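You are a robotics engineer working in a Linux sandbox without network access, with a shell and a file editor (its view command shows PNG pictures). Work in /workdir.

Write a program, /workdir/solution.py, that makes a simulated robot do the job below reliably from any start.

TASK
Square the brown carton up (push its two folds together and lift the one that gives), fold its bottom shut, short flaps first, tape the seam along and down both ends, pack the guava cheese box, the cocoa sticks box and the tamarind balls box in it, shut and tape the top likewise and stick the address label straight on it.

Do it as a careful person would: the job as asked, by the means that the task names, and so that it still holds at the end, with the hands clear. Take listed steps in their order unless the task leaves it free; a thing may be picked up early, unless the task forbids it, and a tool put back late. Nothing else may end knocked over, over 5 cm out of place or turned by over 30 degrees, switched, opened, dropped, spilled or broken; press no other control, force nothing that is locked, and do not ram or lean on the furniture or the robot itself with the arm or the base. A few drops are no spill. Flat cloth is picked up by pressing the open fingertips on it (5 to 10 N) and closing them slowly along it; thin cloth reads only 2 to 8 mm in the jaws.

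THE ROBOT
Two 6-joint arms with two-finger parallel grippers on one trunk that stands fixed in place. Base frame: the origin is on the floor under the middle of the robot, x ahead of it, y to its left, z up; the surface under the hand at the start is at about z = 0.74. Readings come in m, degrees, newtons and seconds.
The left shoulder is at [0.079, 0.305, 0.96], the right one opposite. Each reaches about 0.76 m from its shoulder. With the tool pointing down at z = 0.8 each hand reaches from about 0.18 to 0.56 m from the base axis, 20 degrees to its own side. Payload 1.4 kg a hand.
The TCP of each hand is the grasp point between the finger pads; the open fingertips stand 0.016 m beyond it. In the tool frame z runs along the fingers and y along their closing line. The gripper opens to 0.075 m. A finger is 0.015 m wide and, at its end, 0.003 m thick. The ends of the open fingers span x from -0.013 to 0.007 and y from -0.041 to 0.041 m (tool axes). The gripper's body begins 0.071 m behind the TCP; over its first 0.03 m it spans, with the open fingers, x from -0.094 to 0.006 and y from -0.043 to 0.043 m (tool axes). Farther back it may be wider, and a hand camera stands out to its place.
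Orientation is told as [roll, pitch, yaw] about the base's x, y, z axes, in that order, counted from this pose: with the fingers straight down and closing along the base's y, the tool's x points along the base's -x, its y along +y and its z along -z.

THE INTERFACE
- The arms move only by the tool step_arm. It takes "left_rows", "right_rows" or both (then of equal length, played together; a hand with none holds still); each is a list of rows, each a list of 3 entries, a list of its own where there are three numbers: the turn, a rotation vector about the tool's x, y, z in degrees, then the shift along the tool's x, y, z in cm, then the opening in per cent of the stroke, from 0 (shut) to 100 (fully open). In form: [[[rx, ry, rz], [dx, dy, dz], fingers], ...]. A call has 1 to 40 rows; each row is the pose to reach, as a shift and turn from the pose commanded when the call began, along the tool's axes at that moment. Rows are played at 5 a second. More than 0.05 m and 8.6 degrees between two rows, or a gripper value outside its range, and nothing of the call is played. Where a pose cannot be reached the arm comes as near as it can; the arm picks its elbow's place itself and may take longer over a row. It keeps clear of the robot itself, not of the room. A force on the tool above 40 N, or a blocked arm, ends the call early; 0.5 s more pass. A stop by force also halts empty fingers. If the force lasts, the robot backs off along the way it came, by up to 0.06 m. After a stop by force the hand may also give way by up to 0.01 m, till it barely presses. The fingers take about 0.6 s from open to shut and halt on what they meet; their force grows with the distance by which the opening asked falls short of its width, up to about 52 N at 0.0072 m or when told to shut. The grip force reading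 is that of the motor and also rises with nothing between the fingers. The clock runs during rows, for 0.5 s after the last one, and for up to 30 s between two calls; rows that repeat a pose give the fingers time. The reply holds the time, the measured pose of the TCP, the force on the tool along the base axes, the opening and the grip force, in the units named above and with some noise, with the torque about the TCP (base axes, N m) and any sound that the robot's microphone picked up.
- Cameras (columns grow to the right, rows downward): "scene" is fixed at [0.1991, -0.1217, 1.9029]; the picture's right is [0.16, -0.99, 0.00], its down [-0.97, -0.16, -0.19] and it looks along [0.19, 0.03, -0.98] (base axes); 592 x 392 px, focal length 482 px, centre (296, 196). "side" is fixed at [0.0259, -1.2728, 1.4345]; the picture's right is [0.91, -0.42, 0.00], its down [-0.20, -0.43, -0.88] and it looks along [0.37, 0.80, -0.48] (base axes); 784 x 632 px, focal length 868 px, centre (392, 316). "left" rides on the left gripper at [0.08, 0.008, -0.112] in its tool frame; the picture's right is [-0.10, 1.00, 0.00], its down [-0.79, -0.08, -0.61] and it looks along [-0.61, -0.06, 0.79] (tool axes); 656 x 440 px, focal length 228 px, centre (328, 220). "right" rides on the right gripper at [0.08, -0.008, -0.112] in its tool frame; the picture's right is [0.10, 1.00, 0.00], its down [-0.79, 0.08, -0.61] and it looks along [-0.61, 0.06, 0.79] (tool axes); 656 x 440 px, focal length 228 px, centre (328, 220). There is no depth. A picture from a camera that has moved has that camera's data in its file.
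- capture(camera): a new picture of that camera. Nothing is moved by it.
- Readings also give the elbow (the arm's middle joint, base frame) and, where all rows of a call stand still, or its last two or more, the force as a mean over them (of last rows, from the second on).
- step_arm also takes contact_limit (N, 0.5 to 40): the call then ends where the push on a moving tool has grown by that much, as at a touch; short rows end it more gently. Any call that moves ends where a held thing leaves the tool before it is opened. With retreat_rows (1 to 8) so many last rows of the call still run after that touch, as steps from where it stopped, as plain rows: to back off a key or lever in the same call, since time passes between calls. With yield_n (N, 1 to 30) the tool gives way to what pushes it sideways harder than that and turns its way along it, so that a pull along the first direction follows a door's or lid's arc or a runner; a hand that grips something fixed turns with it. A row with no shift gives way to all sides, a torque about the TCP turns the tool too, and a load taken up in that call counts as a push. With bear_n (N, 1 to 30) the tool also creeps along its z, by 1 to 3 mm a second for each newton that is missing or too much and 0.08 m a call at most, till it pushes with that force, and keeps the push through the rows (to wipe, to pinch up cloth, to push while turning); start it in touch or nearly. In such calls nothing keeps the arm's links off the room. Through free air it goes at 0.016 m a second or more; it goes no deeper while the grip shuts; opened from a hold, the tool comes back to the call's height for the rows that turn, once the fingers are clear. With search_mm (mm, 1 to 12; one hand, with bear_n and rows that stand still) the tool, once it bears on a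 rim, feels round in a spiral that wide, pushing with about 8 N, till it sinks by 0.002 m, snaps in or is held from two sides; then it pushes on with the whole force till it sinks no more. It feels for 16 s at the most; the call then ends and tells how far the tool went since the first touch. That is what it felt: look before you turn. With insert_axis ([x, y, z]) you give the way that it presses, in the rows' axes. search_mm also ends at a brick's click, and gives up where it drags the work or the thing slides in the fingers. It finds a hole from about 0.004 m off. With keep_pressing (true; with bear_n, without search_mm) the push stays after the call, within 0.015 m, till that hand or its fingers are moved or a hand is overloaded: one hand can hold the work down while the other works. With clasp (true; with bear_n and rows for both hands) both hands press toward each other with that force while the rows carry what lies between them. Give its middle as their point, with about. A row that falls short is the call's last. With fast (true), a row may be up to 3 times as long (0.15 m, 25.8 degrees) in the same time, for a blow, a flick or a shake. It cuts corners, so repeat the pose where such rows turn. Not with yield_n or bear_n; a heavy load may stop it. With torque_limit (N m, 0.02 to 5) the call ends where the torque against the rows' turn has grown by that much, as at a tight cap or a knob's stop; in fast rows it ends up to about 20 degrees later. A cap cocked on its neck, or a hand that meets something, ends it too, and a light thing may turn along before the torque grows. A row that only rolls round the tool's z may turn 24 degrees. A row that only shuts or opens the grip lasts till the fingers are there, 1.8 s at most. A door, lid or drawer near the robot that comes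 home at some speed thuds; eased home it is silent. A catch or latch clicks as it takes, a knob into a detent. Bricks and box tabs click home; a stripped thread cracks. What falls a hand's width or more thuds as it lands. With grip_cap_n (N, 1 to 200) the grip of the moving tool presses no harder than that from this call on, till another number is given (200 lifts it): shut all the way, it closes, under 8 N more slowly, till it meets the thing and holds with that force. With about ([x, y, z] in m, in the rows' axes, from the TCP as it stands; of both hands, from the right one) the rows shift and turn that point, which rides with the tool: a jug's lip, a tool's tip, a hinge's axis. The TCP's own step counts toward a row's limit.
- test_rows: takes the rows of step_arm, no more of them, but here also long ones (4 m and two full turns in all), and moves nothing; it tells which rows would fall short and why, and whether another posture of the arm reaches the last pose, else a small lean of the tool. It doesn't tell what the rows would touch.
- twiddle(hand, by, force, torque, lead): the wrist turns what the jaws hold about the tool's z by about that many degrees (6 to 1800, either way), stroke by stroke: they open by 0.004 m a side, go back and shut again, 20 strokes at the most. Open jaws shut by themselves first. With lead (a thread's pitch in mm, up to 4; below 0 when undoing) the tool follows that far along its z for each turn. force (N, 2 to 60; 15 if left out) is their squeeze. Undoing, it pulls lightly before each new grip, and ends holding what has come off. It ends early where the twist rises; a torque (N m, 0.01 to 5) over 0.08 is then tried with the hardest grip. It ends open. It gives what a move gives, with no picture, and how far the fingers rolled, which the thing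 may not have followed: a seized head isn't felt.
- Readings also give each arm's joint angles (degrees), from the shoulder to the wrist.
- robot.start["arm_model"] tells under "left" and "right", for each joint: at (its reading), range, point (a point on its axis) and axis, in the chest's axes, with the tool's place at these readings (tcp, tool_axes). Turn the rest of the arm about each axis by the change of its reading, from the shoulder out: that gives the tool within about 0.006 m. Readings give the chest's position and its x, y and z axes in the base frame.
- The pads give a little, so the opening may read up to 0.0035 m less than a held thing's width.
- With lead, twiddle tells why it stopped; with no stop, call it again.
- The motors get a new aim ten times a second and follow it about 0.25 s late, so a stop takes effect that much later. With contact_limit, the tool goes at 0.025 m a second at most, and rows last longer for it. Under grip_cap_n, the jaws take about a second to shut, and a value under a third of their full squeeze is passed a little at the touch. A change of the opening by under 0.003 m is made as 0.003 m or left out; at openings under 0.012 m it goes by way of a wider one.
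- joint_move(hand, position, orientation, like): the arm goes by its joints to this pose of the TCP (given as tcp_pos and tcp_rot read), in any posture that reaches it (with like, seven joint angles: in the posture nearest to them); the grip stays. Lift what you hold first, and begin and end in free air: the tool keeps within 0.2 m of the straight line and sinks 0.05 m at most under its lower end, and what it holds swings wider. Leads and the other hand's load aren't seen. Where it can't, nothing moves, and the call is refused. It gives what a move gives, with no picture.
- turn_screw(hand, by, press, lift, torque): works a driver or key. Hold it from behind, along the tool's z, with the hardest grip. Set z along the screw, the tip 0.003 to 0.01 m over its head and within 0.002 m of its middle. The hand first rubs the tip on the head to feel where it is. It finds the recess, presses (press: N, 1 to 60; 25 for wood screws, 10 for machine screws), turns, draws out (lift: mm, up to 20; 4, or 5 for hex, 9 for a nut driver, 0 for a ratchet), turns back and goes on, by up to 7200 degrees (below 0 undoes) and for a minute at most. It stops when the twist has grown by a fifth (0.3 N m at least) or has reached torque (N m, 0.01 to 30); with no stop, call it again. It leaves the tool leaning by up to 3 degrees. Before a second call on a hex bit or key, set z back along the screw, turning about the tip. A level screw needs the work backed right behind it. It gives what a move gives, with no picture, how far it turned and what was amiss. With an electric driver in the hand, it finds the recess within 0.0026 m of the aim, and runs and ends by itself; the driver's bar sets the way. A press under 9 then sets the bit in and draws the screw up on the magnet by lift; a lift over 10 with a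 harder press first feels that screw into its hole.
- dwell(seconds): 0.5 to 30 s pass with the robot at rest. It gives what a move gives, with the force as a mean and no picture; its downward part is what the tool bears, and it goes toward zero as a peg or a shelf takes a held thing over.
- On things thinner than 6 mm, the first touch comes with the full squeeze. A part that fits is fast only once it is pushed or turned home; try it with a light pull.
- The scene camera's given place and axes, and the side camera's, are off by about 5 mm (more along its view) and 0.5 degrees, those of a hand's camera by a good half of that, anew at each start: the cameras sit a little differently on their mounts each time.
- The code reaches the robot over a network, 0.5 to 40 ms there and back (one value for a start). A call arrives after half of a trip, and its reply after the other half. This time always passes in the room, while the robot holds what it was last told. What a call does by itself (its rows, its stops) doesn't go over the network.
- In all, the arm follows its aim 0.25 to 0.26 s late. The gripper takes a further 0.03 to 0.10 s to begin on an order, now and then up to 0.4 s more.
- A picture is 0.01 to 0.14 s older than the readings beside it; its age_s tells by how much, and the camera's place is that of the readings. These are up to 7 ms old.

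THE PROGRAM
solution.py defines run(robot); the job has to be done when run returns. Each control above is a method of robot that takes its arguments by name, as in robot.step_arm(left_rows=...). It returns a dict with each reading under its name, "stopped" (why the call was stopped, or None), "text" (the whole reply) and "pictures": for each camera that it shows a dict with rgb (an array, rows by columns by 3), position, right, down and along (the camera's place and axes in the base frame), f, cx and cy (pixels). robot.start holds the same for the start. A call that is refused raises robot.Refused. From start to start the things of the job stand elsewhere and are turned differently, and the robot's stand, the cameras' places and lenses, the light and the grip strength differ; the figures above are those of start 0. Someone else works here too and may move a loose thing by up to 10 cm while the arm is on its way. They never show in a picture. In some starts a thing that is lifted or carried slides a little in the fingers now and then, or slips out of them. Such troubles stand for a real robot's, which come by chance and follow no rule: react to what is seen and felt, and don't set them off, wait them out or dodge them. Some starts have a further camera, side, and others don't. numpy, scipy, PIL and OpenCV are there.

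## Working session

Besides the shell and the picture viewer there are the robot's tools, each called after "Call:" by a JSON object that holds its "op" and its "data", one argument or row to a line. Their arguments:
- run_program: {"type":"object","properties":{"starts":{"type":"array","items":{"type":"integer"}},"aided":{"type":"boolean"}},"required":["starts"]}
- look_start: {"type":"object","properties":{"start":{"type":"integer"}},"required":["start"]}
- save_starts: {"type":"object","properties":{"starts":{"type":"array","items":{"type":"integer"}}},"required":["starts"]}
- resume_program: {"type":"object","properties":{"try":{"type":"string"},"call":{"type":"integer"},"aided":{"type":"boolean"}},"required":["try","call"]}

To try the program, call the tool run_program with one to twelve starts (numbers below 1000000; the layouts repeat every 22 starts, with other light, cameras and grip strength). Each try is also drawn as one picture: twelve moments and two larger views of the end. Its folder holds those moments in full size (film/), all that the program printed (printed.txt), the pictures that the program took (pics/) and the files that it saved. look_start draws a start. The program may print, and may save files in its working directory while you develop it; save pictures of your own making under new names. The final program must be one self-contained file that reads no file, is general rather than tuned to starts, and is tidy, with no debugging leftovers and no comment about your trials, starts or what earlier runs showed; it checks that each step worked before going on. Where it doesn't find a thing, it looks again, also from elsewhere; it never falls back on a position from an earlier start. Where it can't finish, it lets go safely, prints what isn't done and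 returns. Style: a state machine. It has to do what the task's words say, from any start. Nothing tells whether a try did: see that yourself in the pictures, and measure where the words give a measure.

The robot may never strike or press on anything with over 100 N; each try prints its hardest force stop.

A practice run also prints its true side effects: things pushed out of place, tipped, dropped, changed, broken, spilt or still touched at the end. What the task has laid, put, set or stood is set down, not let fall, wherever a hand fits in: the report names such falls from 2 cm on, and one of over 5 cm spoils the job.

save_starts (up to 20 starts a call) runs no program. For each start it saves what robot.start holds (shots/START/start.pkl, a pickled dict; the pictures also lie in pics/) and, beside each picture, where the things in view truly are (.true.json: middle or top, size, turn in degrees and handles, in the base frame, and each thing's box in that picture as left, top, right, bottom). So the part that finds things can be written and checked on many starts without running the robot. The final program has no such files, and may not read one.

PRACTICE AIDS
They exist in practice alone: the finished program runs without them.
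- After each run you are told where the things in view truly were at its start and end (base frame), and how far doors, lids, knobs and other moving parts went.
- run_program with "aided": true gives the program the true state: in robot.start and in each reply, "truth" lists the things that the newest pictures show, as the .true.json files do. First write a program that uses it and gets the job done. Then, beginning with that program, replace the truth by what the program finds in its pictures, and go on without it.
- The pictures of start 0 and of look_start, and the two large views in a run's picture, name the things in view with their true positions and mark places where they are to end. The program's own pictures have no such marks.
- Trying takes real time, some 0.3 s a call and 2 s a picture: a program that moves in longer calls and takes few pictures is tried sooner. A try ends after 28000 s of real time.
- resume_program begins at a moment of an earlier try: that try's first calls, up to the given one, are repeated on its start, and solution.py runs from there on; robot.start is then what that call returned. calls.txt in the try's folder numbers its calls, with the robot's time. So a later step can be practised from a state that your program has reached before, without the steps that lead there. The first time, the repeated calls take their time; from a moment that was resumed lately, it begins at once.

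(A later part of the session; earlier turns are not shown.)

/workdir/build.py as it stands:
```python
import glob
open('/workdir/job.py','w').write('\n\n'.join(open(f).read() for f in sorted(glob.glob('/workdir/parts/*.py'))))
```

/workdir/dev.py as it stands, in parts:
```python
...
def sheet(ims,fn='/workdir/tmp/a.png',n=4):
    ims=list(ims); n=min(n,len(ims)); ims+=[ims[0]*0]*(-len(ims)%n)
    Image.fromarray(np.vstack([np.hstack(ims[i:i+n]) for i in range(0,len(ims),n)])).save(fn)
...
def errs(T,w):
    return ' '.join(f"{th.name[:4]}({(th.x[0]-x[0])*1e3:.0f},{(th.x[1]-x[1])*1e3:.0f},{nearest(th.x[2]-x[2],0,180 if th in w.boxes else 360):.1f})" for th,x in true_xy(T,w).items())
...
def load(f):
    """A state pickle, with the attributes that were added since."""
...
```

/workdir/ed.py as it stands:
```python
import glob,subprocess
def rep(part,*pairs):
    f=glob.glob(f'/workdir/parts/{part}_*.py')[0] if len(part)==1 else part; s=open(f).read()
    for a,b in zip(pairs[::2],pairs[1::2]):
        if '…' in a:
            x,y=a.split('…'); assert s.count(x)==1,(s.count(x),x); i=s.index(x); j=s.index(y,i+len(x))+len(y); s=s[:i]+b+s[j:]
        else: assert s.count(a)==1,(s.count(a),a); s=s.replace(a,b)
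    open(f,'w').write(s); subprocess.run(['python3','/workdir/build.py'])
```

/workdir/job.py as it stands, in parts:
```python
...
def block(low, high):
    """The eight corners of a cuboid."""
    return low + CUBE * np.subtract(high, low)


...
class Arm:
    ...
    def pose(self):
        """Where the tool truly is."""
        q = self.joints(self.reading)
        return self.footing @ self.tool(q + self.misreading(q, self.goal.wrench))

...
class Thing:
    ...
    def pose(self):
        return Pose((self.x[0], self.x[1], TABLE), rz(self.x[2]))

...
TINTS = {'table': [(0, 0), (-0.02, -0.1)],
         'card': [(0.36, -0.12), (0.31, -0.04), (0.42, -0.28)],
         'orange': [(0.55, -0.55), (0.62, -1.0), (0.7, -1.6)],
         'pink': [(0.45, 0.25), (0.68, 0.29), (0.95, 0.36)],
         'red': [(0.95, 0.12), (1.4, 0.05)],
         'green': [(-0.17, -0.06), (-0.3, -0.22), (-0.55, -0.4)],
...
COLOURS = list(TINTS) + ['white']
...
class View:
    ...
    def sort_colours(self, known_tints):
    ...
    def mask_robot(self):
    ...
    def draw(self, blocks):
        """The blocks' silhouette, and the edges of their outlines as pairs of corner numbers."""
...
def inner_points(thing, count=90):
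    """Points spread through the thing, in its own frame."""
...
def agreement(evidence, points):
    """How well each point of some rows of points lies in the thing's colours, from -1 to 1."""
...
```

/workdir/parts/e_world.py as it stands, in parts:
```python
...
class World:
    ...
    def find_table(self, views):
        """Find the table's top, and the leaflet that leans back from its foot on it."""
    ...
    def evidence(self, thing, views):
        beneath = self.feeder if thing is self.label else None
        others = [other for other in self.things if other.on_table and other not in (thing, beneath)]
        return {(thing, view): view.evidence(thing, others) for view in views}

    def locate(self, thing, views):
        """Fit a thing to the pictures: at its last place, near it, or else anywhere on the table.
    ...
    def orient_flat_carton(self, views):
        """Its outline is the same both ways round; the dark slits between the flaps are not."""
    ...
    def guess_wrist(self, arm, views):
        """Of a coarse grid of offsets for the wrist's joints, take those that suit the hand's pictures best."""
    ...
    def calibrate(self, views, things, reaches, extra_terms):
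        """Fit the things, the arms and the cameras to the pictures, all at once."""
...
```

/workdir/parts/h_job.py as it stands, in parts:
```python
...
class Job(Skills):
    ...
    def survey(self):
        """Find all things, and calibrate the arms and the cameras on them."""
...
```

View /workdir/tmp/a.png

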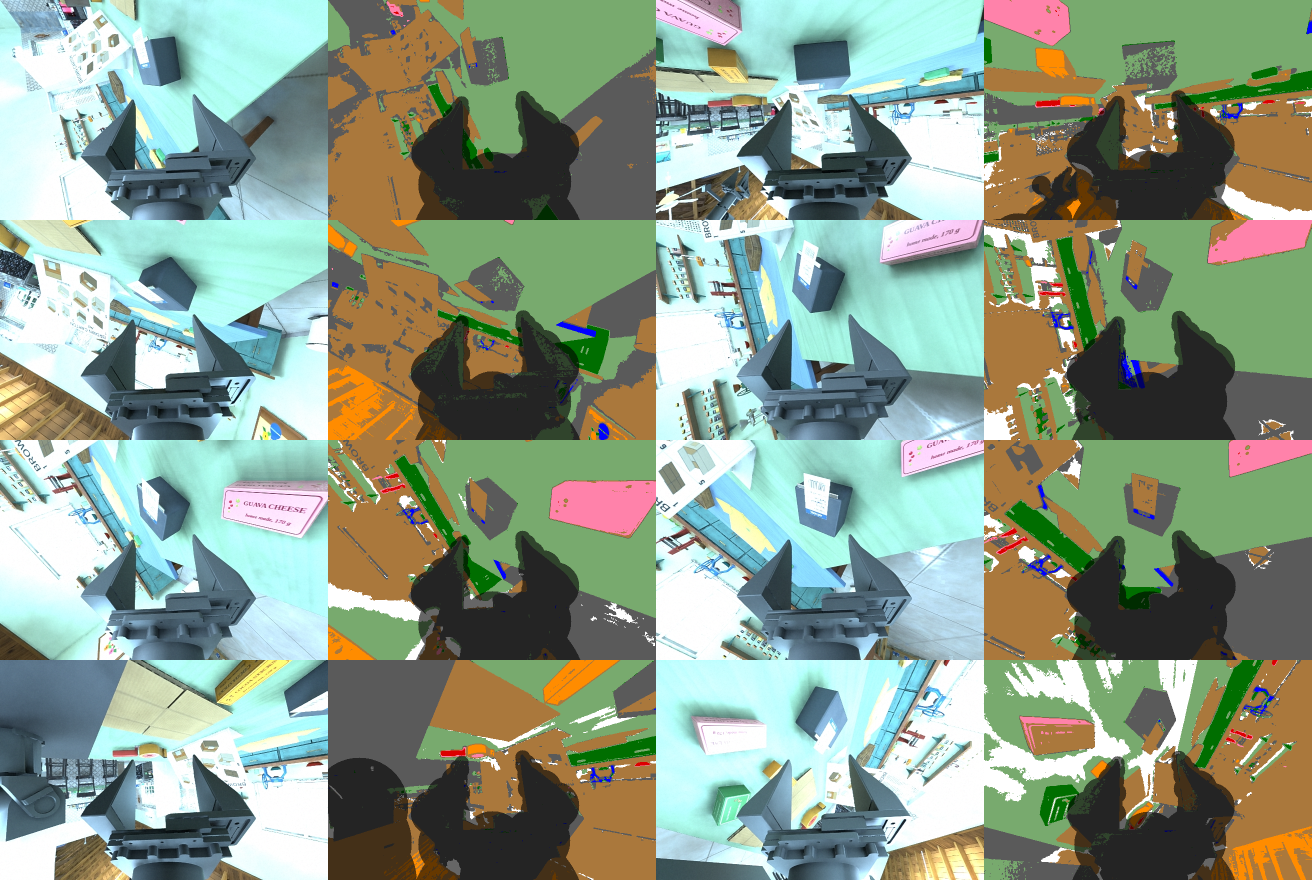

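View /workdir/tmp/b.png

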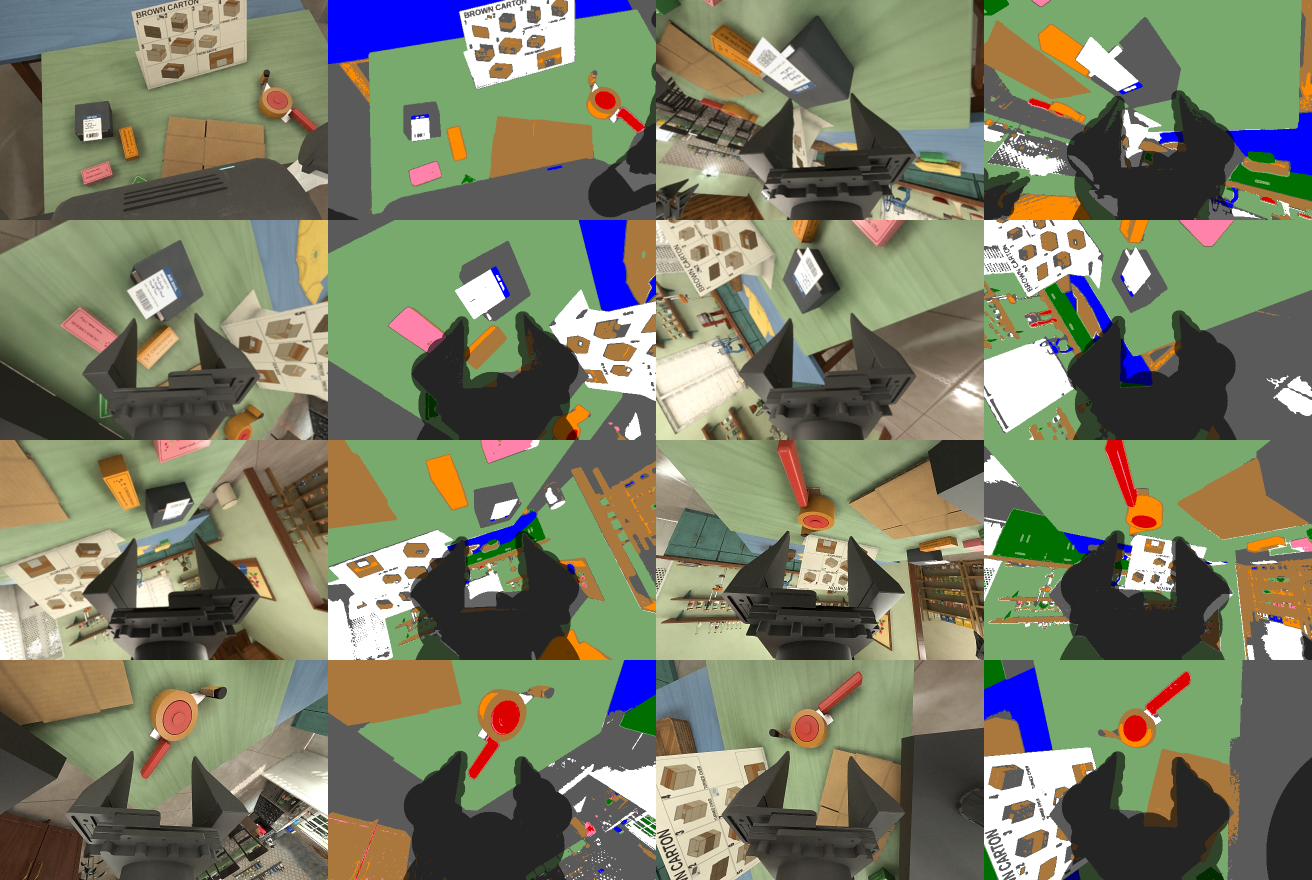

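```bash
cd /workdir && python3 - <<'EOF'
from dev import *
import json
for d in ('runs/169_start133','runs/169_start128','runs/169_start146'):
    p=json.load(open(d+'/pics/000_scene.json')); print(np.round(p['position'],3),np.round(p['along'],2),p['f'])
P=[]
for f in glob.glob('runs/*/pics/000_scene.json'):
    P.append((*np.round(json.load(open(f))['position'],3),int(f.split('start')[1].split('/')[0]) if 'start' in f else -1))
P=np.unique(np.array(P),axis=0); print(len(P),P.min(0),P.max(0)); print(P[np.argsort(P[:,0])][:12])
ims=[cv2.resize(np.array(Image.open(f).convert('RGB')),(640,480)) for f in ('runs/169_start133/pics/000_side.png','runs/169_start133/pics/000_scene.png','start0/pics/000_side.png','runs/169_start128/pics/000_scene.png')]
sheet(ims,n=2)
EOF
grep -n "0.43\|TRUNK\|trunk" parts/*.py
```

```text
[-0.018  0.019  1.742] [ 0.45 -0.09 -0.89] 538.5
[0.08  0.158 1.798] [ 0.31 -0.26 -0.91] 389.9
[0.144 0.005 1.902] [ 0.28 -0.14 -0.95] 468.0
75 [ -0.138  -0.447   1.691 102.   ] [  0.848   0.355   2.177 251.   ]
[[ -0.138   0.052   2.161 231.   ]
 [ -0.022   0.178   2.177 242.   ]
 [ -0.021   0.05    1.847 212.   ]
 [ -0.018   0.019   1.742 133.   ]
 [  0.016  -0.116   1.875 234.   ]
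 [  0.04    0.155   1.844 102.   ]
 [  0.052   0.281   2.177 110.   ]
 [  0.055  -0.447   2.023 241.   ]
 [  0.075   0.018   1.796 210.   ]
 [  0.079   0.128   1.81  105.   ]
 [  0.08    0.158   1.798 128.   ]
 [  0.096   0.041   1.817 205.   ]]
parts/b_arm.py:66:        dip = np.interp(norm((point - self.base)[:2]), (0.16, 0.26, 0.43, 0.56), (112, 92, 92, 67))
parts/e_world.py:19:        fixtures = [block((0.1, -1, 0.5), (1.3, 0.6, floor)), block((-0.2, -0.43, 0.83), (0.17, 0.43, 0.9)),
```

View /workdir/tmp/a.png

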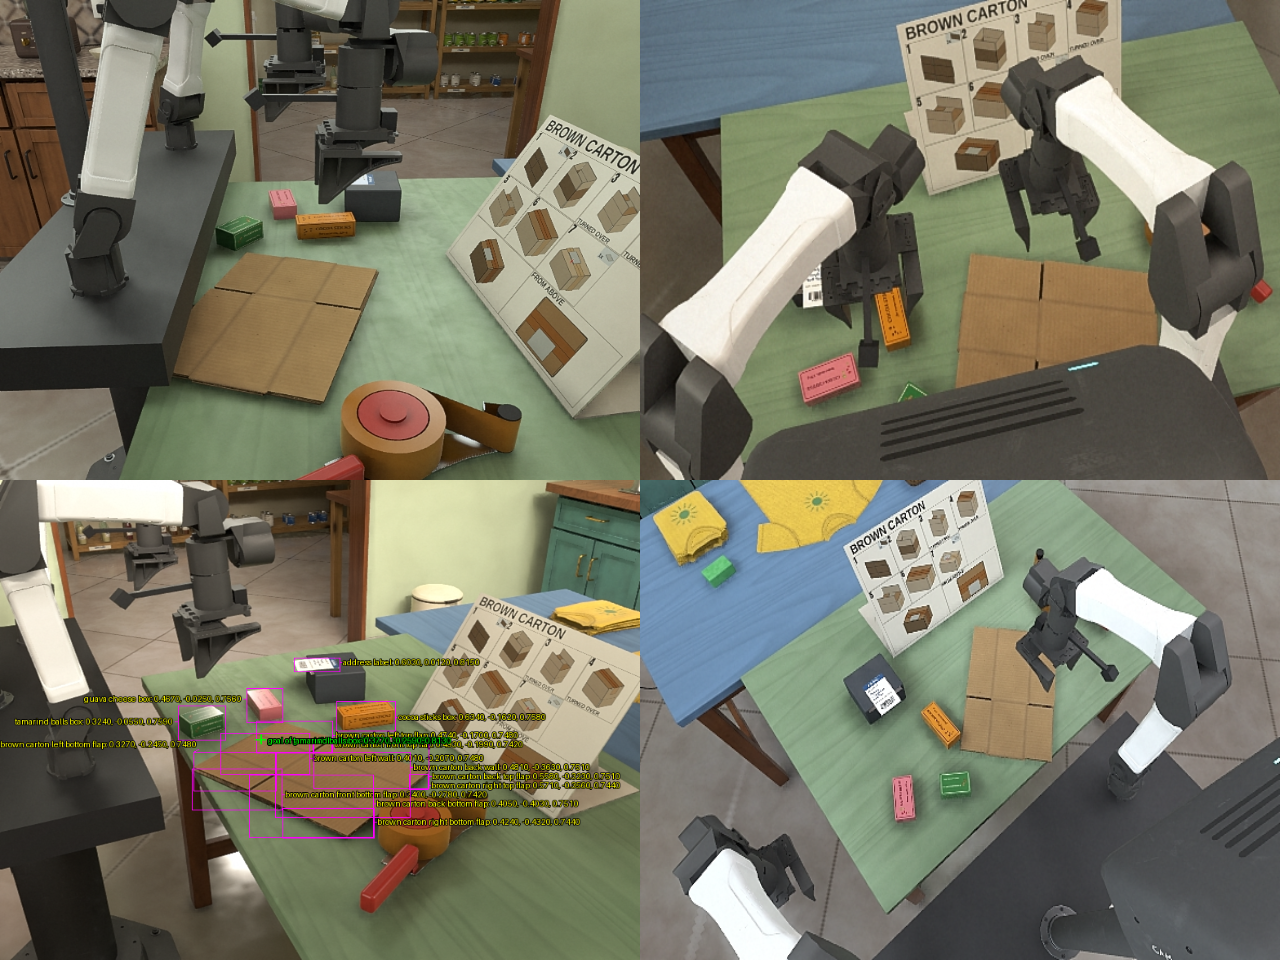

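```bash
cd /workdir && cat > _t.py <<'EOF'
from dev import *
import json
ims=[]
HEAD=eval(sys.argv[1]); PLATE=block((-0.2,-0.43,0.83),(0.17,0.43,0.9))
for s in (133,231,242,212,128,234,102,210,105):
    d=sorted(glob.glob(f'runs/*_start{s}/pics'))[-1]; f=sorted(glob.glob(d+'/0??_scene.png'))[1]
    p=json.load(open(f[:-3]+'json')); im=np.array(Image.open(f).convert('RGB'))
    R=np.column_stack([p['right'],p['down'],p['along']]); c=np.array(p['position'])
    led=(im[...,1]>200)&(im[...,2]>200)&(im[...,0].astype(int)<im[...,2]-35)
    led&=cv2.blur(np.float32(im.max(2)<130),(15,15))>0.5
    if led.sum()>5:
        v,u=np.argwhere(led).mean(0); print(s,c,R@((u-p['cx'])/p['f'],(v-p['cy'])/p['f'],1),led.sum())
    for B,col in((HEAD,(255,0,0)),(PLATE,(0,255,255))):
        l=(B-c)@R; uv=l[:,:2]/np.maximum(l[:,2:],0.01)*p['f']+(p['cx'],p['cy'])
        cv2.polylines(im,[cv2.convexHull(uv.astype(np.int32))],True,col,2)
    ims.append(cv2.resize(im,(430,290),interpolation=cv2.INTER_AREA))
sheet(ims,n=3)
EOF
python3 _t.py "block((-0.1,-0.1,1.3),(0.08,0.1,1.42))"
```

```text
133 [-0.018  0.019  1.742] [ 0.239 -0.264 -0.977] 45
242 [-0.022  0.178  2.177] [ 0.344 -0.176 -0.931] 8Traceback (most recent call last):
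  File "/workdir/_t.py", line 6, in <module>
    d=sorted(glob.glob(f'runs/*_start{s}/pics'))[-1]; f=sorted(glob.glob(d+'/0??_scene.png'))[1]
                                                        ~~~~~~~~~~~~~~~~~~~~~~~~~~~~~~~~~~~~~^^^
IndexError: list index out of range
```

View /workdir/tmp/a.png

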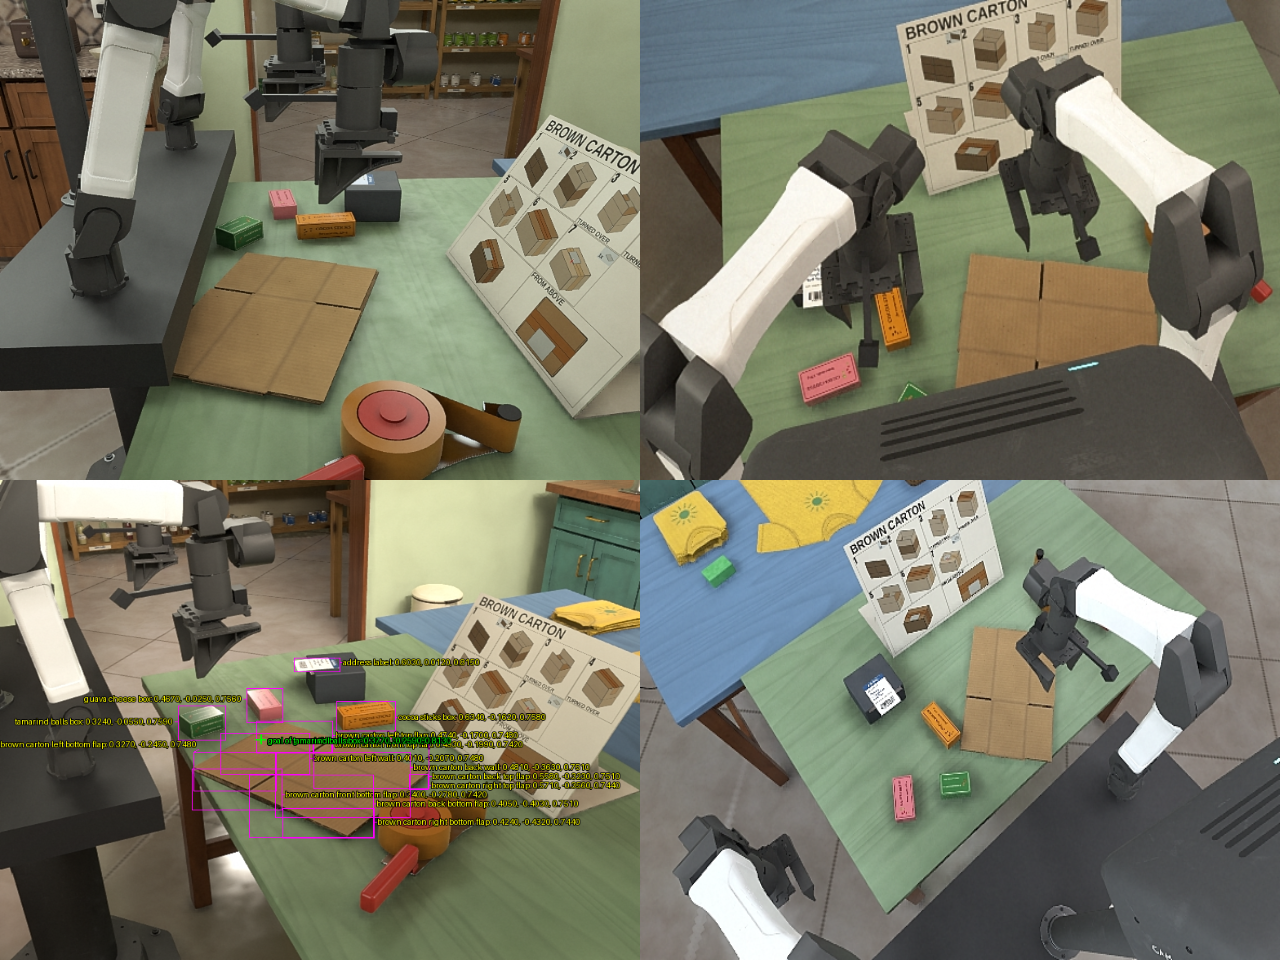

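```bash
cd /workdir && sed -i "s|d=sorted(glob.glob(f'runs/\*_start{s}/pics'))\[-1\]; f=sorted(glob.glob(d+'/0??_scene.png'))\[1\]|f=sorted(glob.glob(f'runs/*_start{s}/pics/00?_scene.png'))[-1]|" _t.py && python3 _t.py "block((-0.06,-0.07,1.48),(0.035,0.07,1.55))"
```

```text
133 [-0.018  0.019  1.742] [ 0.239 -0.264 -0.977] 45
242 [-0.022  0.178  2.177] [ 0.344 -0.176 -0.931] 8
212 [-0.021  0.05   1.847] [ 0.122 -0.345 -1.022] 23
102 [0.04  0.155 1.843] [-0.017 -0.59  -0.973] 35
```

View /workdir/tmp/a.png

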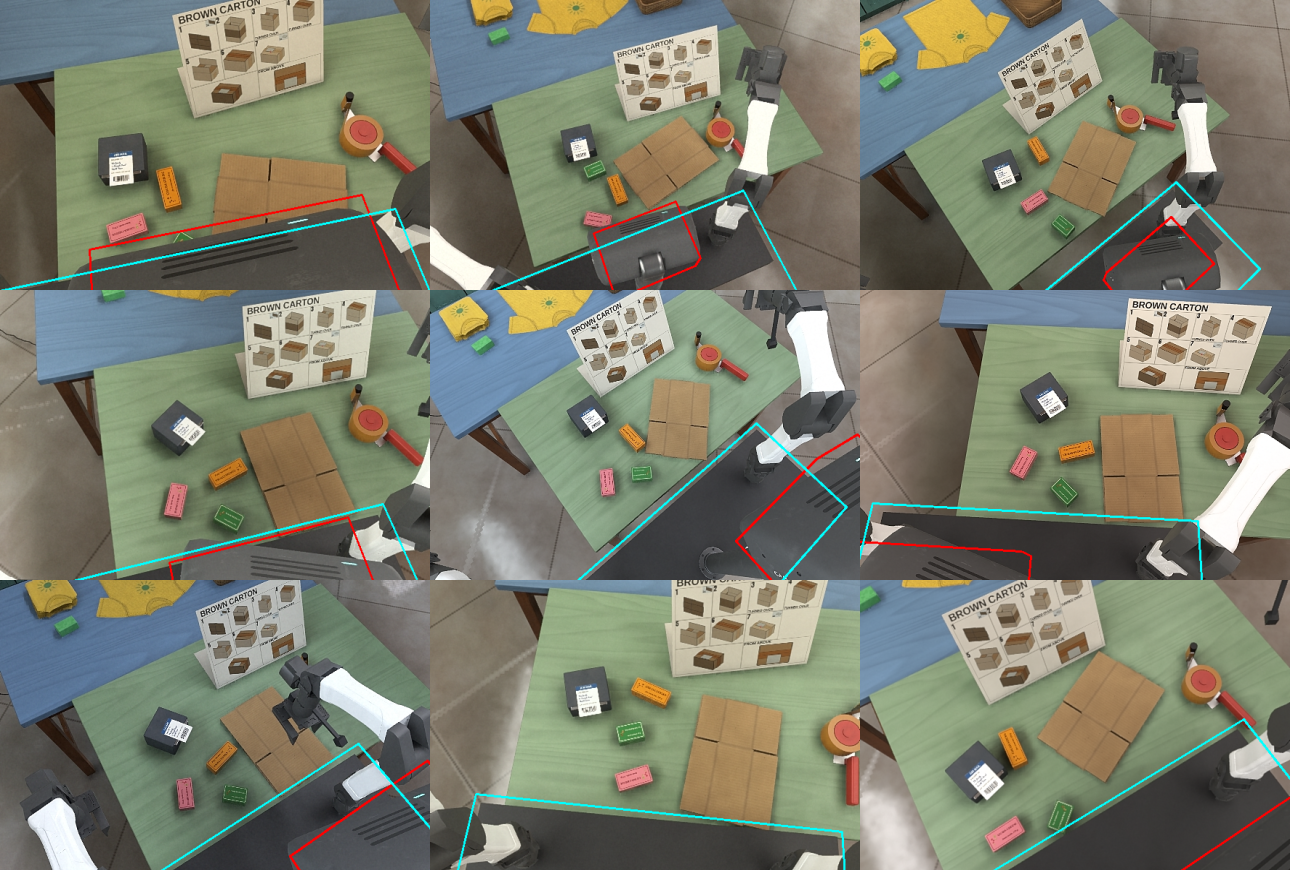

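```bash
cd /workdir && cat > _e.py <<'EOF'
from ed import rep
rep('d', '''FINGERTIPS = np.array([(0.005, -0.0394, 0.016), (0.005, 0.0394, 0.016)])
''', '''FINGERTIPS = np.array([(0.005, -0.0394, 0.016), (0.005, 0.0394, 0.016)])
ROBOT_HEAD = block((-0.07, -0.08, 1.47), (0.035, 0.08, 1.545))
''', '''        colour[(colour == COLOURS.index('table')) & (tint[..., 2] < -1.15)] = COLOURS.index('grey')
''', '''        colour[logs.min(2) > math.log(OVEREXPOSED + 4)] = COLOURS.index('white')
        colour[(colour == COLOURS.index('table')) & (tint[..., 2] < -1.15)] = COLOURS.index('grey')
''', '''COLOURS = list(TINTS) + ['white']
''', '''COLOURS = list(TINTS) + ['white']
OVEREXPOSED = 228
''', '''        self.robot = np.zeros(self.size, np.uint8)
        for arm, (q, opening)''', '''        self.robot = self.draw([] if self.owner in self.postures else [ROBOT_HEAD])[0]
        for arm, (q, opening)''')
rep('d', '''        self.robot = self.draw([] if self.owner in self.postures else [ROBOT_HEAD])[0]
''', '''        self.robot = self.draw(ROBOT_HEAD[None])[0] * (self.owner not in self.postures)
''')
rep('h', '''        if self.carton.on_table or world.locate(self.carton, views):
            for arm in rig.arms:
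                world.guess_wrist(arm, views)
            for reaches in ((20, 14, 10, 7, 5), (10, 7, 5)):
                world.calibrate(views, [thing for thing in world.things if thing.on_table], reaches, fingers)
                world.orient_flat_carton(views)
''', '''        for arm in rig.arms:
            world.guess_wrist(arm, views)
        for reaches in ((20, 14, 10, 7, 5), (10, 7, 5)):
            world.calibrate(views, [thing for thing in world.things if thing.on_table], reaches, fingers)
            world.find_table(views)
            if self.carton.on_table or world.locate(self.carton, views):
                world.orient_flat_carton(views)
''')
EOF
python3 _e.py; cat > _t.py <<'EOF'
from dev import *
import dev
for s in sys.argv[1:]:
    j,views,T=pickle.load(open(f'runs/{s}/pre.pkl','rb')); w=j.world; rig=j.rig; t0=time.time()
    tints={}
    for v in views: v.colour=v.sort_colours(tints.setdefault(v.owner,[])); v.mask_robot()
    for t in w.things: t.on_table=False; t.x[:3]=0
    it=iter(views); rig.look=lambda o:next(it); rig.travel=lambda *a,**k:0; j.park=lambda *a:0; j.survey_poses=lambda arm:[0]*10
    loc=w.locate
    def l(t,vs):
        ok=loc(t,vs)
        if not ok or t is w.carton: print('  ',t.name,len(vs),ok,t.x[:3])
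        return ok
    w.locate=l
    try: j.survey()
    except Trouble as e: print(e)
    print(s,errs(T,w),w.carton.x[:3],f'{time.time()-t0:.0f}s',w.top.origin,w.top.half,agreement(w.evidence(w.label,views),w.label.pose@inner_points(w.label)[None]).mean())
EOF
(python3 _t.py 170_start133 &  python3 _t.py 170_start146; wait); grep -n "def move_gun" -B32 -A62 parts/h_job.py | cut -d- -f2-
```

```text
   brown carton 1 True [ 0.367 -0.312  3.835]
   brown carton 21 True [ 0.372 -0.299  3.86 ]
170_start146 tape(4,1,0.5) addr(7,2,-0.4) brow(4,1,-0.1) guav(6,2,0.1) coco(6,2,0.6) tama(5,3,0.3) [ 0.371 -0.299  3.896] 27s [[-0.317 -0.559  0.74 ]] [[0.602 0.381 0.005]] 0.9638067
   brown carton 1 True [ 0.289 -0.224 71.696]
   tamarind balls box 1 False [0. 0. 0.]
   brown carton 21 True [   0.265   -0.222 -108.519]
170_start133 tape(-11,0,0.8) addr(-8,3,0.3) brow(-9,0,0.4) guav(-9,2,0.3) coco(-9,2,-0.2) tama(-8,1,23.4) [   0.265   -0.222 -108.568] 28s [[-0.212 -0.475  0.74 ]] [[0.608 0.36  0.005]] 0.99963766
    def flat_goal(self):
        return self.squaring_place @ Pose((Carton.WIDTH / 2, 0, 0))

    def sliding_path(self, spot):
        """The flat carton's poses on its way: to a spot, round on it, and on to its goal."""
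        start, goal = self.carton.pose, self.flat_goal
        corners = [start, Pose(spot, start.R), Pose(spot, goal.R), goal]
        if norm(start.turn_to(goal)) < 10:
            corners = [start, goal]
        return [start] + [a.toward(b, share) for a, b in zip(corners, corners[1:]) for share in np.linspace(0.2, 1, 5)]

    def make_room(self):
        self.keep_clear([pose @ block((-0.21, -0.155, 0), (0.21, 0.155, 0.1))
                         for pose in self.sliding_path(self.turning_spot)[1:]], 0.005)

    def keep_clear(self, more_zones=(), gun_overlap=0.03):
        """Move the boxes and the tape gun from where the carton or the hands have to go."""
        gun, zones = self.gun, [self.bench @ END_ROOM, *self.zones, *more_zones]
        self.take_stock()
        for box in 2 * sorted(self.world.boxes, key=lambda box: box.x[0]):
            if box.on_table and Solids(zones).gap(placed(box.pose, box.balls)) < -0.008:
                self.set_aside(box, zones)
        if Solids(zones[1:]).gap(placed(gun.pose, gun.balls)) < -gun_overlap:
            self.move_gun(zones[1:])

    def gun_places(self, pose, zones):
        """Free places for the tape gun near a pose; first those from which it can be taken up."""
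        places = self.free_places(self.gun, zones, grid(pose.p, 0.14, 0.2, 0.02), pose.yaw + np.arange(0, 66, 5),
                                  margin=0.015, depth=-0.04)
        return sorted(places, key=lambda place: (-(min(self.gun_ease(place), 9) // 3),
                                                 norm(np.r_[place.p - pose.p, pose.turn_to(place) / 600])))

149:    def move_gun(self, zones):
        """Bring the tape gun out of some zones and within reach, by the first means that will do."""
        gun = self.gun
        if not (self.slide_gun(self.gun_places(gun.pose, zones)) or self.fetch_gun(self.gun_places(gun.home_pose, zones))):
            self.drag_out(gun, lambda place: any(self.gun_ease(place, grip) > 8 for grip in gun.SLIDING_GRIPS))
        raise Moved('the tape gun has been moved')

    def slide_carton(self):
        """Slide and turn the flat carton, stroke by stroke, to where it is to be squared."""
        for _ in range(16):
            turn = self.carton.pose.turn_to(self.flat_goal)[2]
            spot, tolerance = (self.turning_spot, 0.04) if abs(turn) > 6 else (self.flat_goal.p, 0.012)
            if norm(self.carton.pose.p - spot) > tolerance:
                self.drag_carton(spot)
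            elif abs(turn) > 6:
                self.nudge(turn)
            else:
                return
        raise Trouble('the flat carton does not come to its place')

    def drag_carton(self, spot):
        """Drag the flat carton under two fingertips to a spot."""
        rig, carton, arm = self.rig, self.carton, self.right
        obstacles = self.world.obstacles(but=[carton])

        def way(shift):
            middle = arm.upright((carton.pose.p + spot) / 2 + (shift, 0, 0.009))
            return [middle.moved(half * (spot - carton.pose.p)) for half in (-0.5, 0.5)]

        shift = choose((0, -0.03, 0.03, -0.06, 0.06, -0.09, 0.09), lambda shift: rig.ease(arm, way(shift), obstacles),
                       'drag the carton')
        carton.shear(2)
        self.drag(carton, arm, lambda: way(shift), FULL_OPENING, 6)

    def nudge(self, turn):
        """Turn the flat carton by a part of an angle, pushing at its edge next to a corner."""
        rig, carton = self.rig, self.carton
        obstacles, standing = (self.world.obstacles([carton], floor) for floor in (TABLE - 0.01, TABLE - 0.1))

        def stroke(arm, point, inward, angle):
            pivot = Pose(np.cross(UP, inward) * 0.11 ** 2 / np.cross(point, inward)[2])
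            places = [carton.pose @ pivot.turned(rz(share * angle)) @ pivot.inverse() for share in np.linspace(0, 1, 5)]
            tips = [places[0] @ (point - 0.028 * inward)] + [place @ (point - 0.002 * inward) for place in places]
            return places, [arm.upright(tip + 0.002 * UP) for tip in tips]

        def ease(option):
            places, way = stroke(*option)
            return min(rig.ease(option[0], way + [way[0].raised(HOVER), way[-1].raised(HOVER)], obstacles, 0),
                       1000 * self.world.depth_on_top(places[-1].p) - 50,
                       *[1000 * standing.gap(placed(place, FLAT_SHEET)) for place in places[1:]])

        sense = np.sign(turn)
        pushes = [(arm, end * np.array(point), end * np.array(inward)) for arm in rig.arms[::-1] for end in (1, -1)
                  for point, inward in (((0.145, -0.122 * sense, 0), (0, sense, 0)),
                                        ((0.177, 0.095 * sense, 0), (-1, 0, 0)))]
        pushes.sort(key=lambda push: norm(stroke(*push, 20 * sense)[0][-1].p - self.turning_spot))
        option = choose([(*push, sense * min(abs(turn), most)) for most in (35, 20, 10) for push in pushes],
                        ease, 'turn the flat carton', 12)
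        arm = option[0]
        self.park(rig.other(arm))
        self.approach(carton, {arm: stroke(*option)[1][0].raised(HOVER)}, 0)
        places, way = stroke(*option)
        self.close_in({arm: [way[0].raised(0.012)] + way})
```

```bash
cd /workdir && sed -n 1,20p parts/g_skills.py; grep -n "def put_down" -A32 parts/g_skills.py; grep -n "def carry_box" -A45 parts/*.py | cut -d- -f3-; grep -n "def tape" -A36 parts/h_job.py | cut -d- -f2- | head -90; grep -n "lost what" -B22 -A8 parts/f*.py | cut -d- -f3-
```

```text
# ------------------------------------------------------------------------------ skills

HOVER = 0.07
BOX_GRIP = 16
BRACE, BRACE_JAWS = 15, 0.02


class Skills:
    """Looking at things, picking them up and putting them down."""

    def __init__(self, robot):
        self.world = World()
        self.rig = Rig(robot, self.world)
        self.left, self.right = self.rig.arms
        self.carton, self.gun, self.label = self.world.carton, self.world.gun, self.world.label

    def park(self, *arms):
        for arm in arms:
            self.rig.travel(arm, arm.tool(np.array([35.0 * arm.side, 0, 80, 40, 0, 0])), FULL_OPENING)

200:    def put_down(self, arm, place):
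201-        pose = place @ arm.grip
202-        self.rig.travel(arm, pose.raised(0.03))
203-        self.close_in({arm: [pose.raised(0.015), pose.raised(-0.001)]}, 0.03)
204-        self.release(arm)
205-
206-    def carry_box(self, box, *choices):
207-        """Move a box to a place that one of the hands can bring it to, from the first of the choices that has one."""
208-        rig, obstacles = self.rig, self.world.obstacles(but=[box])
209-
210-        def ease(arm, pose):
211-            return rig.ease(arm, column(pose), obstacles, box.jaws)
212-
213-        def holds_at(place):
214-            return ranked(((arm, box.grip(turn, shift, lean, cant), box.grip(turn, shift, lean, 0, cant))
215-                           for cant in (0, 10, -10) for shift in (0, 0.02, -0.02) for lean in (0, 15, -15, 30, -30, 45)
216-                           for turn in (0, 180) for arm in rig.arms), lambda hold: ease(hold[0], place @ hold[1]), 8)
217-
218-        def way_ease(way):
219-            place, ((arm, _, seated), margin) = way
220-            return min(margin, ease(arm, place @ seated))
221-
222-        holds = list(itertools.islice(holds_at(box.pose), 16))
223-        ways = (best_of(itertools.product(places, holds), way_ease, min(8, holds[0][1]))[0] for places in choices if holds)
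224-        way = next(filter(None, ways), None)
225-        if not way:
226-            self.drag_out(box, lambda place: any(margin >= 8 for _, margin in holds_at(place))
227-                          and self.world.depth_on_top(place @ box.balls[:, :3]).min() > 0.075)
228-        place, ((arm, grip, seated), _) = way
229-        self.park(rig.other(arm))
230-        self.take(arm, box, grip, BOX_GRIP)
231-        rig.move(arm, arm.goal.raised(0.03))
232-        arm.grip = seated
parts/g_skills.py:206:    def carry_box(self, box, *choices):
        """Move a box to a place that one of the hands can bring it to, from the first of the choices that has one."""
        rig, obstacles = self.rig, self.world.obstacles(but=[box])

        def ease(arm, pose):
            return rig.ease(arm, column(pose), obstacles, box.jaws)

        def holds_at(place):
            return ranked(((arm, box.grip(turn, shift, lean, cant), box.grip(turn, shift, lean, 0, cant))
                           for cant in (0, 10, -10) for shift in (0, 0.02, -0.02) for lean in (0, 15, -15, 30, -30, 45)
                           for turn in (0, 180) for arm in rig.arms), lambda hold: ease(hold[0], place @ hold[1]), 8)

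        def way_ease(way):
            place, ((arm, _, seated), margin) = way
            return min(margin, ease(arm, place @ seated))

        holds = list(itertools.islice(holds_at(box.pose), 16))
        ways = (best_of(itertools.product(places, holds), way_ease, min(8, holds[0][1]))[0] for places in choices if holds)
        way = next(filter(None, ways), None)
        if not way:
            self.drag_out(box, lambda place: any(margin >= 8 for _, margin in holds_at(place))
                          and self.world.depth_on_top(place @ box.balls[:, :3]).min() > 0.075)
        place, ((arm, grip, seated), _) = way
        self.park(rig.other(arm))
        self.take(arm, box, grip, BOX_GRIP)
        rig.move(arm, arm.goal.raised(0.03))
        arm.grip = seated
        self.put_down(arm, place)
        self.find(box, arm)

    def drag(self, thing, arm, way, jaws, load):
        """Drag a thing under the fingertips; way gives their first and last pose for the thing as it lies."""
        rig = self.rig
        self.park(rig.other(arm))
        self.approach(thing, {arm: way()[0].raised(HOVER)}, jaws)
        (first, last), thing.handled = way(), True
        self.close_in({arm: [first.raised(0.015), first]}, 0.03)
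        rig.shove(arm, last, load)
        rig.move(arm, last, last.raised(HOVER))
        thing.x[:2] += (last @ TIP - first @ TIP)[:2]
        self.find(thing, arm)

    def drag_out(self, thing, is_good):
        """Drag a thing that no hand can take, by its top, to a good and free place nearby."""
        rig, obstacles, parts = self.rig, self.world.obstacles(but=[thing]), thing.shape()
        point = np.r_[parts[-1].mean(0)[:2], parts[..., 2].max()]
572:    def tape(self):
        """Tape the seam in one strip: up the right wall, along the top and down the left wall."""
        rig, carton, left, right = self.rig, self.carton, self.left, self.right
        self.centre()
        self.take_gun()
        strip = Strip(rig, carton)
        rig.move(right, right.goal.raised(HOVER))

        def flatten(height):
            return tip_at(carton.rim @ (-0.07, 0, height), carton.pose.R @ aim(0, 32), FINGER_EDGE)

        rig.travel(right, strip.gun_at(strip.UP_WALL[0] + (0.05, 0, 0)))
        self.approach(carton, {left: flatten(0.06).backed(0.07)}, 0.07)
        if strip.seat.follow() > 8:
            raise Moved('the tape gun has turned in the jaws')
        self.close_in({left: [flatten(0.065), flatten(0.04)]})
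        rig.move(left, flatten(0.025).pressing(-8 * UP), flatten(0.002).pressing(-21 * UP), speed=0.04, jaws=0.03)
        rig.move(right, strip.gun_at(strip.UP_WALL[0] + (0.015, 0, 0)))
        strip.roll(strip.UP_WALL, 2)
        strip.round_corner(strip.UP_WALL, strip.FIRST_HALF)
        strip.roll(strip.FIRST_HALF, 8)
        rig.move(left, flatten(0.002), flatten(0.04))
        carton.upper[:] = 90
        self.park(left)
        strip.roll(strip.SECOND_HALF, 14)
        strip.round_corner(strip.SECOND_HALF, strip.down_wall)
        self.brace(left, [right.goal] + [strip.gun_at(place, strip.PUSH) for place in strip.down_wall],
                   offsets=(-0.01, -0.04, -0.07, 0.04))
        strip.roll(strip.down_wall, 17)
        rig.move(right, strip.gun_at(strip.down_wall[1] - (0.015, 0, 0)))
        self.unbrace(left)
        strip.cut()

    def take_gun(self):
        self.put_gun_down()
        if self.gun_ease(self.gun.pose) < 3:
            self.move_gun(self.zones[:1])









 lead])

1], orders[-1]), openings[-1]










54:                    raise Trouble(f'the {arm.name} hand has lost what it held')


 lead, 1)
```

```bash
cd /workdir; grep -n "def gun_ease\|def slide_gun\|def fetch_gun" parts/*.py; awk '/def gun_ease/,/def release/' parts/g_skills.py | head -110; awk '/def release/,/def put_down/' parts/g_skills.py; awk '/def drag_out/,/def zzz/' parts/g_skills.py | head -24; sed -n 318,345p runs/169_start128/calls.txt | cut -c1-80 | tr '\n' ';'; ls runs/169_start128/pics | tail -32 | grep png | tr '\n' ' '
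```

```text
parts/g_skills.py:277:    def gun_ease(self, place, grip=Gun.GRIP):
parts/g_skills.py:283:    def slide_gun(self, places):
parts/g_skills.py:298:    def fetch_gun(self, places):
    def gun_ease(self, place, grip=Gun.GRIP):
        """How easily the tape gun can be grasped at a place."""
        pose = place @ grip
        return least(lambda: self.right.slack(pose), lambda: self.rig.ease(
            self.right, column(pose), self.world.obstacles(but=[self.gun]), Gun.jaws))

    def slide_gun(self, places):
        """Slide the tape gun by its handle to the first of the places that the hand can follow, if there is one."""
        rig, gun, arm = self.rig, self.gun, self.right
        holds = {grip: self.gun_ease(gun.pose, grip) for grip in gun.SLIDING_GRIPS if not gun.on_edge}
        way = best_of(itertools.product(places, holds),
                      lambda way: least(lambda: holds[way[1]], lambda: self.gun_ease(*way)))[0]
        if way:
            place, grip = way
            self.take(arm, gun, grip)
            rig.move(arm, *[gun.pose.toward(place, share) @ grip for share in np.linspace(0.2, 1, 5)], speed=0.06)
            rig.settle(arm)
            self.release(arm)
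            self.find(gun, arm)
        return bool(way)

    def fetch_gun(self, places):
        """Carry the tape gun, as it has fallen, to one of these places: the canted jaws roll it into their grip."""
        rig, gun, arm = self.rig, self.gun, self.right
        obstacles = self.world.obstacles(but=[gun])

        def grip(lean, cant=0):
            return Pose((-0.045, -0.017, 0.026 if gun.on_edge else 0.033), rx(cant) @ aim(180, 90 - lean))

        def ease(hold):
            pose = gun.pose @ gun.stance @ grip(*hold)
            return rig.ease(arm, [pose.backed(HOVER), *column(pose)], obstacles, gun.jaws)

        cants = (28, 20, 36) if gun.on_edge else (-15, -22, -30)
        hold = best_of(itertools.product((15, 0, 30, -15), cants), ease)[0]
        place = hold and best_of(places, lambda place: self.gun_ease(place, grip(hold[0])))[0]
        if place:
            self.take(arm, gun, gun.stance @ grip(*hold), away=Pose.backed)
            arm.grip, gun.x = grip(hold[0]), np.r_[place.p[:2], place.yaw, 0]
            rig.move(arm, arm.goal.raised(HOVER))
            self.put_down(arm, place)
            self.find(gun, arm)
        return bool(place)

    def plan_haul(self, carton, beds, places, obstacles=None):
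        """A way to carry the carton to one of these places and on to one of these beds; and its ease."""
        obstacles, hauls = obstacles or self.world.obstacles(but=[self.carton]), []
        for bed in beds:
            after, laying = carton.tumbled(bed), carton.bed is None and bed is not None
            holds = ([(end, -end * slant) for end in (1, -1) for slant in (132, 134, 130)] if laying else
                     itertools.product((0, -0.3, 0.3, -0.6, 0.6), sorted(range(-66, 67, 11), key=abs)))
            for (offset, slant), k, side in itertools.product(holds, (carton.FRONT, carton.BACK), (1, -1)):
                pinch, start = Pinch(after, k, offset, slant, side), carton.middle.turned(rx(180 * laying))
                hauls += [Haul(self.rig, obstacles, arm, pinch, start, tilt) for arm in self.rig.arms
                          for tilt in ((13, 17, 21) if carton.bed == carton.FRONT else (0,))]
        hauls = sorted((haul for haul in hauls if haul.ease > 0), key=lambda haul: haul.tilt / 2 - min(haul.ease, 12))

        @functools.cache
        def sequel(after, place):
            return math.inf if after.bed is None else self.plan_haul(after.at(place), [None], places[:24])[1]

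        def support(haul, place):
            after, helper = haul.pinch.carton.at(place), self.rig.other(haul.arm)
            if not haul.pinch.by_end:
                return math.inf
            return next(self.braces(helper, after, haul.way_out(after.middle), enough=16), (None, 0))[1] - 8

        def ease(plan):
            place, lift, haul = plan
            return least(lambda: haul.ease, lambda: haul.ease_to(place @ haul.pinch.carton.stance(), lift),
                         lambda: sequel(haul.pinch.carton, place), lambda: support(haul, place))

        enough = min([8] + [haul.ease for haul in hauls[:1]])
        return best_of(itertools.product(places, (0.025, 0.06), hauls[:80]), ease, enough)


class Pinch:
    """A hold on one of the carton's upper flaps, by its edge or by its end, in the carton's frame."""

    JAWS, DEPTH = 0.045, 0.019

    def __init__(self, carton, k, offset, slant, side):
        flap, width = carton.middle.inverse() @ carton.flap(k, carton.upper[k]), carton.wall(k)[1]
        axes, touched = rx(180 + slant) @ rz(90 * side), [3 * k + 1]
        self.by_end = abs(slant) > 90
        if self.by_end:
            tip, self.out = (0, offset * (width - self.DEPTH), 0.043), offset * axes[1]
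            touched.append(3 * ((k - offset) % 4) + 1)
        else:
            tip, self.out = (0, offset * width, carton.FLAP - self.DEPTH), UP / axes[2, 2]
        self.pose = flap @ tip_at(tip, axes)
        self.carton, self.blocks = carton, carton.stance().inverse() @ carton.shape()
        self.untouched = np.delete(self.blocks, touched, 0)

    def room(self, pose):
        """The gap between the carton and the open hand at a pose."""
        finger = FINGER + (0, self.JAWS / 2, 0, 0)
        return min(Solids(self.untouched).gap(placed(pose, np.vstack([finger, finger * (1, -1, 1, 1)]))),
                   Solids(self.blocks).gap(placed(pose, np.vstack([PALM, STALK]))))


class Haul:
    """A plan to take the carton by a pinch. The jaws may come tilted: it follows them as it rises."""

    def __init__(self, rig, obstacles, arm, pinch, start, tilt):
        self.rig, self.obstacles, self.arm, self.pinch = rig, obstacles, arm, pinch
        self.start, self.tilt = start, tilt
        self.ease = least(lambda: rig.ease(arm, self.way_in()[::-2], obstacles, Pinch.JAWS),
                          lambda: 3000 * pinch.room(pinch.pose))

    def release(self, arm):
        """Let go of the thing held, which stands on something, and rise from it."""
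        jaws = arm.load.jaws
        arm.shed_load()
        self.rig.grip(arm, jaws)
        self.rig.move(arm, arm.goal.raised(HOVER))

    def put_down(self, arm, place):
    def drag_out(self, thing, is_good):
        """Drag a thing that no hand can take, by its top, to a good and free place nearby."""
        rig, obstacles, parts = self.rig, self.world.obstacles(but=[thing]), thing.shape()
        point = np.r_[parts[-1].mean(0)[:2], parts[..., 2].max()]
        spots = by_distance(grid(thing.x, 0.16, 0.16, 0.02), thing.pose.p)[1:]
        places = filter(is_good, self.free_places(thing, [self.world.leaflet], spots, thing.x[2:3], depth=-0.02))

        def way(place, dip, roll, azimuth):
            return [tip_at(pose @ point, aim(azimuth, dip, roll)) for pose in (thing.pose, place)]

        def ease(option):
            return rig.ease(option[-1], sum(map(column, way(*option[:-1])), []), obstacles, BRACE_JAWS)

        *option, arm = choose(itertools.product(itertools.islice(places, 6), (90, 105, 120, 70, 55, 40),
                                                (0, 90, -90), range(-120, 121, 30), rig.arms),
                              ease, f'move the {thing.name}')
        self.drag(thing, arm, lambda: way(*option), BRACE_JAWS, 9)
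        raise Moved(f'the {thing.name} has been dragged into the open')

    def free_places(self, thing, zones, spots, yaws, margin=0.035, depth=0.025):
        """Poses of a thing on the table that are clear of some zones and of the other things."""
        others = [other.bulk() for other in self.world.things + [self.label] if other.on_table and other is not thing]
        others, zones = Solids(np.concatenate([[self.world.leaflet]] + others)), Solids(zones)
        for spot, yaw in itertools.product(spots, yaws):
318 501.9 s joint_move;319 502.0 s capture;320 502.1 s capture;321 506.0 s capture;322 510.6 s step_arm;323 510.7 s capture;324 515.3 s step_arm;325 517.9 s step_arm;326 517.9 s capture;327 520.6 s step_arm;328 526.2 s capture;329 526.3 s capture;330 530.5 s capture;331 535.1 s step_arm;332 535.1 s capture;333 539.9 s step_arm;334 542.5 s step_arm;335 542.5 s capture;336 545.3 s step_arm;337 551.0 s capture;338 551.1 s capture;339 555.2 s capture;340 559.8 s step_arm;341 559.9 s capture;342 564.5 s step_arm;343 567.2 s step_arm;344 567.2 s capture;345 569.8 s step_arm;361_right.png 363_scene.png 364_right.png 365_scene.png 367_left.png 370_right.png 372_scene.png 373_right.png 374_scene.png 376_left.png 379_right.png 381_scene.png 382_right.png 383_scene.png 385_left.png 388_right.png 
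```

```bash
cd /workdir && grep -l "lost what" runs/1[4-6]?_start*/printed.txt runs/1[4-6]?_start*/log.txt 2>/dev/null | wc -l; grep -H "tape the.*lost what\|gun back.*lost what" runs/*/printed.txt | cut -c1-150; for f in runs/1[0-6]?_start*/log.txt; do awk -v f=$f '/^\[/{s=$0} /lost what/{ if (s ~ /tape/ ) print f, s, $0}' $f; done | cut -c1-230; ls -d runs/1[0-6]?_start* | wc -l
```

```text
30
runs/169_start128/printed.txt:While trying to tape the bottom: the right hand has lost what it held.
runs/140_start86/log.txt [376] t=574 put the tape gun down    TROUBLE: the right hand has lost what it held ['put_gun_down:2282', 'put_down:1424', 'close_in:1337', 'stepwise:71', 'move_together:1073', 'play:1053']
runs/140_start86/log.txt [376] t=574 put the tape gun down While trying to put the tape gun down: the right hand has lost what it held.
runs/144_start73/log.txt [738] t=1186 tape the top    TROUBLE: the right hand has lost what it held ['tape:2269', 'travel:1120', 'move:1078', 'stepwise:71', 'move_together:1073', 'play:1053']
runs/144_start73/log.txt [738] t=1186 tape the top While trying to tape the top: the right hand has lost what it held.
runs/147_start109/log.txt [256] t=424 tape the bottom    TROUBLE: the right hand has lost what it held ['tape:2287', 'travel:1136', 'move:1094', 'stepwise:71', 'move_together:1089', 'play:1069']
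runs/147_start109/log.txt [256] t=424 tape the bottom While trying to tape the bottom: the right hand has lost what it held.
runs/155_start201/log.txt [374] t=567 put the tape gun down    TROUBLE: the right hand has lost what it held ['put_gun_down:2368', 'put_down:1461', 'travel:1149', 'move:1107', 'stepwise:71', 'move_together:1102', 'play:1073']
runs/155_start201/log.txt [374] t=567 put the tape gun down While trying to put the tape gun down: the right hand has lost what it held.
runs/155_start209/log.txt [644] t=1022 tape the top    TROUBLE: the right hand has lost what it held ['tape:2333', 'move:1107', 'stepwise:71', 'move_together:1102', 'play:1073']
runs/155_start209/log.txt [644] t=1022 tape the top While trying to tape the top: the right hand has lost what it held.
runs/156_start223/log.txt [353] t=544 put the tape gun down    TROUBLE: the right hand has lost what it held ['put_gun_down:2369', 'put_down:1461', 'travel:1149', 'move:1107', 'stepwise:71', 'move_together:1102', 'play:1073']
runs/156_start223/log.txt [353] t=544 put the tape gun down While trying to put the tape gun down: the right hand has lost what it held.
runs/161_start231/log.txt [290] t=463 tape the bottom    TROUBLE: the right hand has lost what it held ['tape:2390', 'move:1135', 'stepwise:71', 'move_together:1130', 'play:1101']
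runs/161_start231/log.txt [290] t=463 tape the bottom While trying to tape the bottom: the right hand has lost what it held.
212
```

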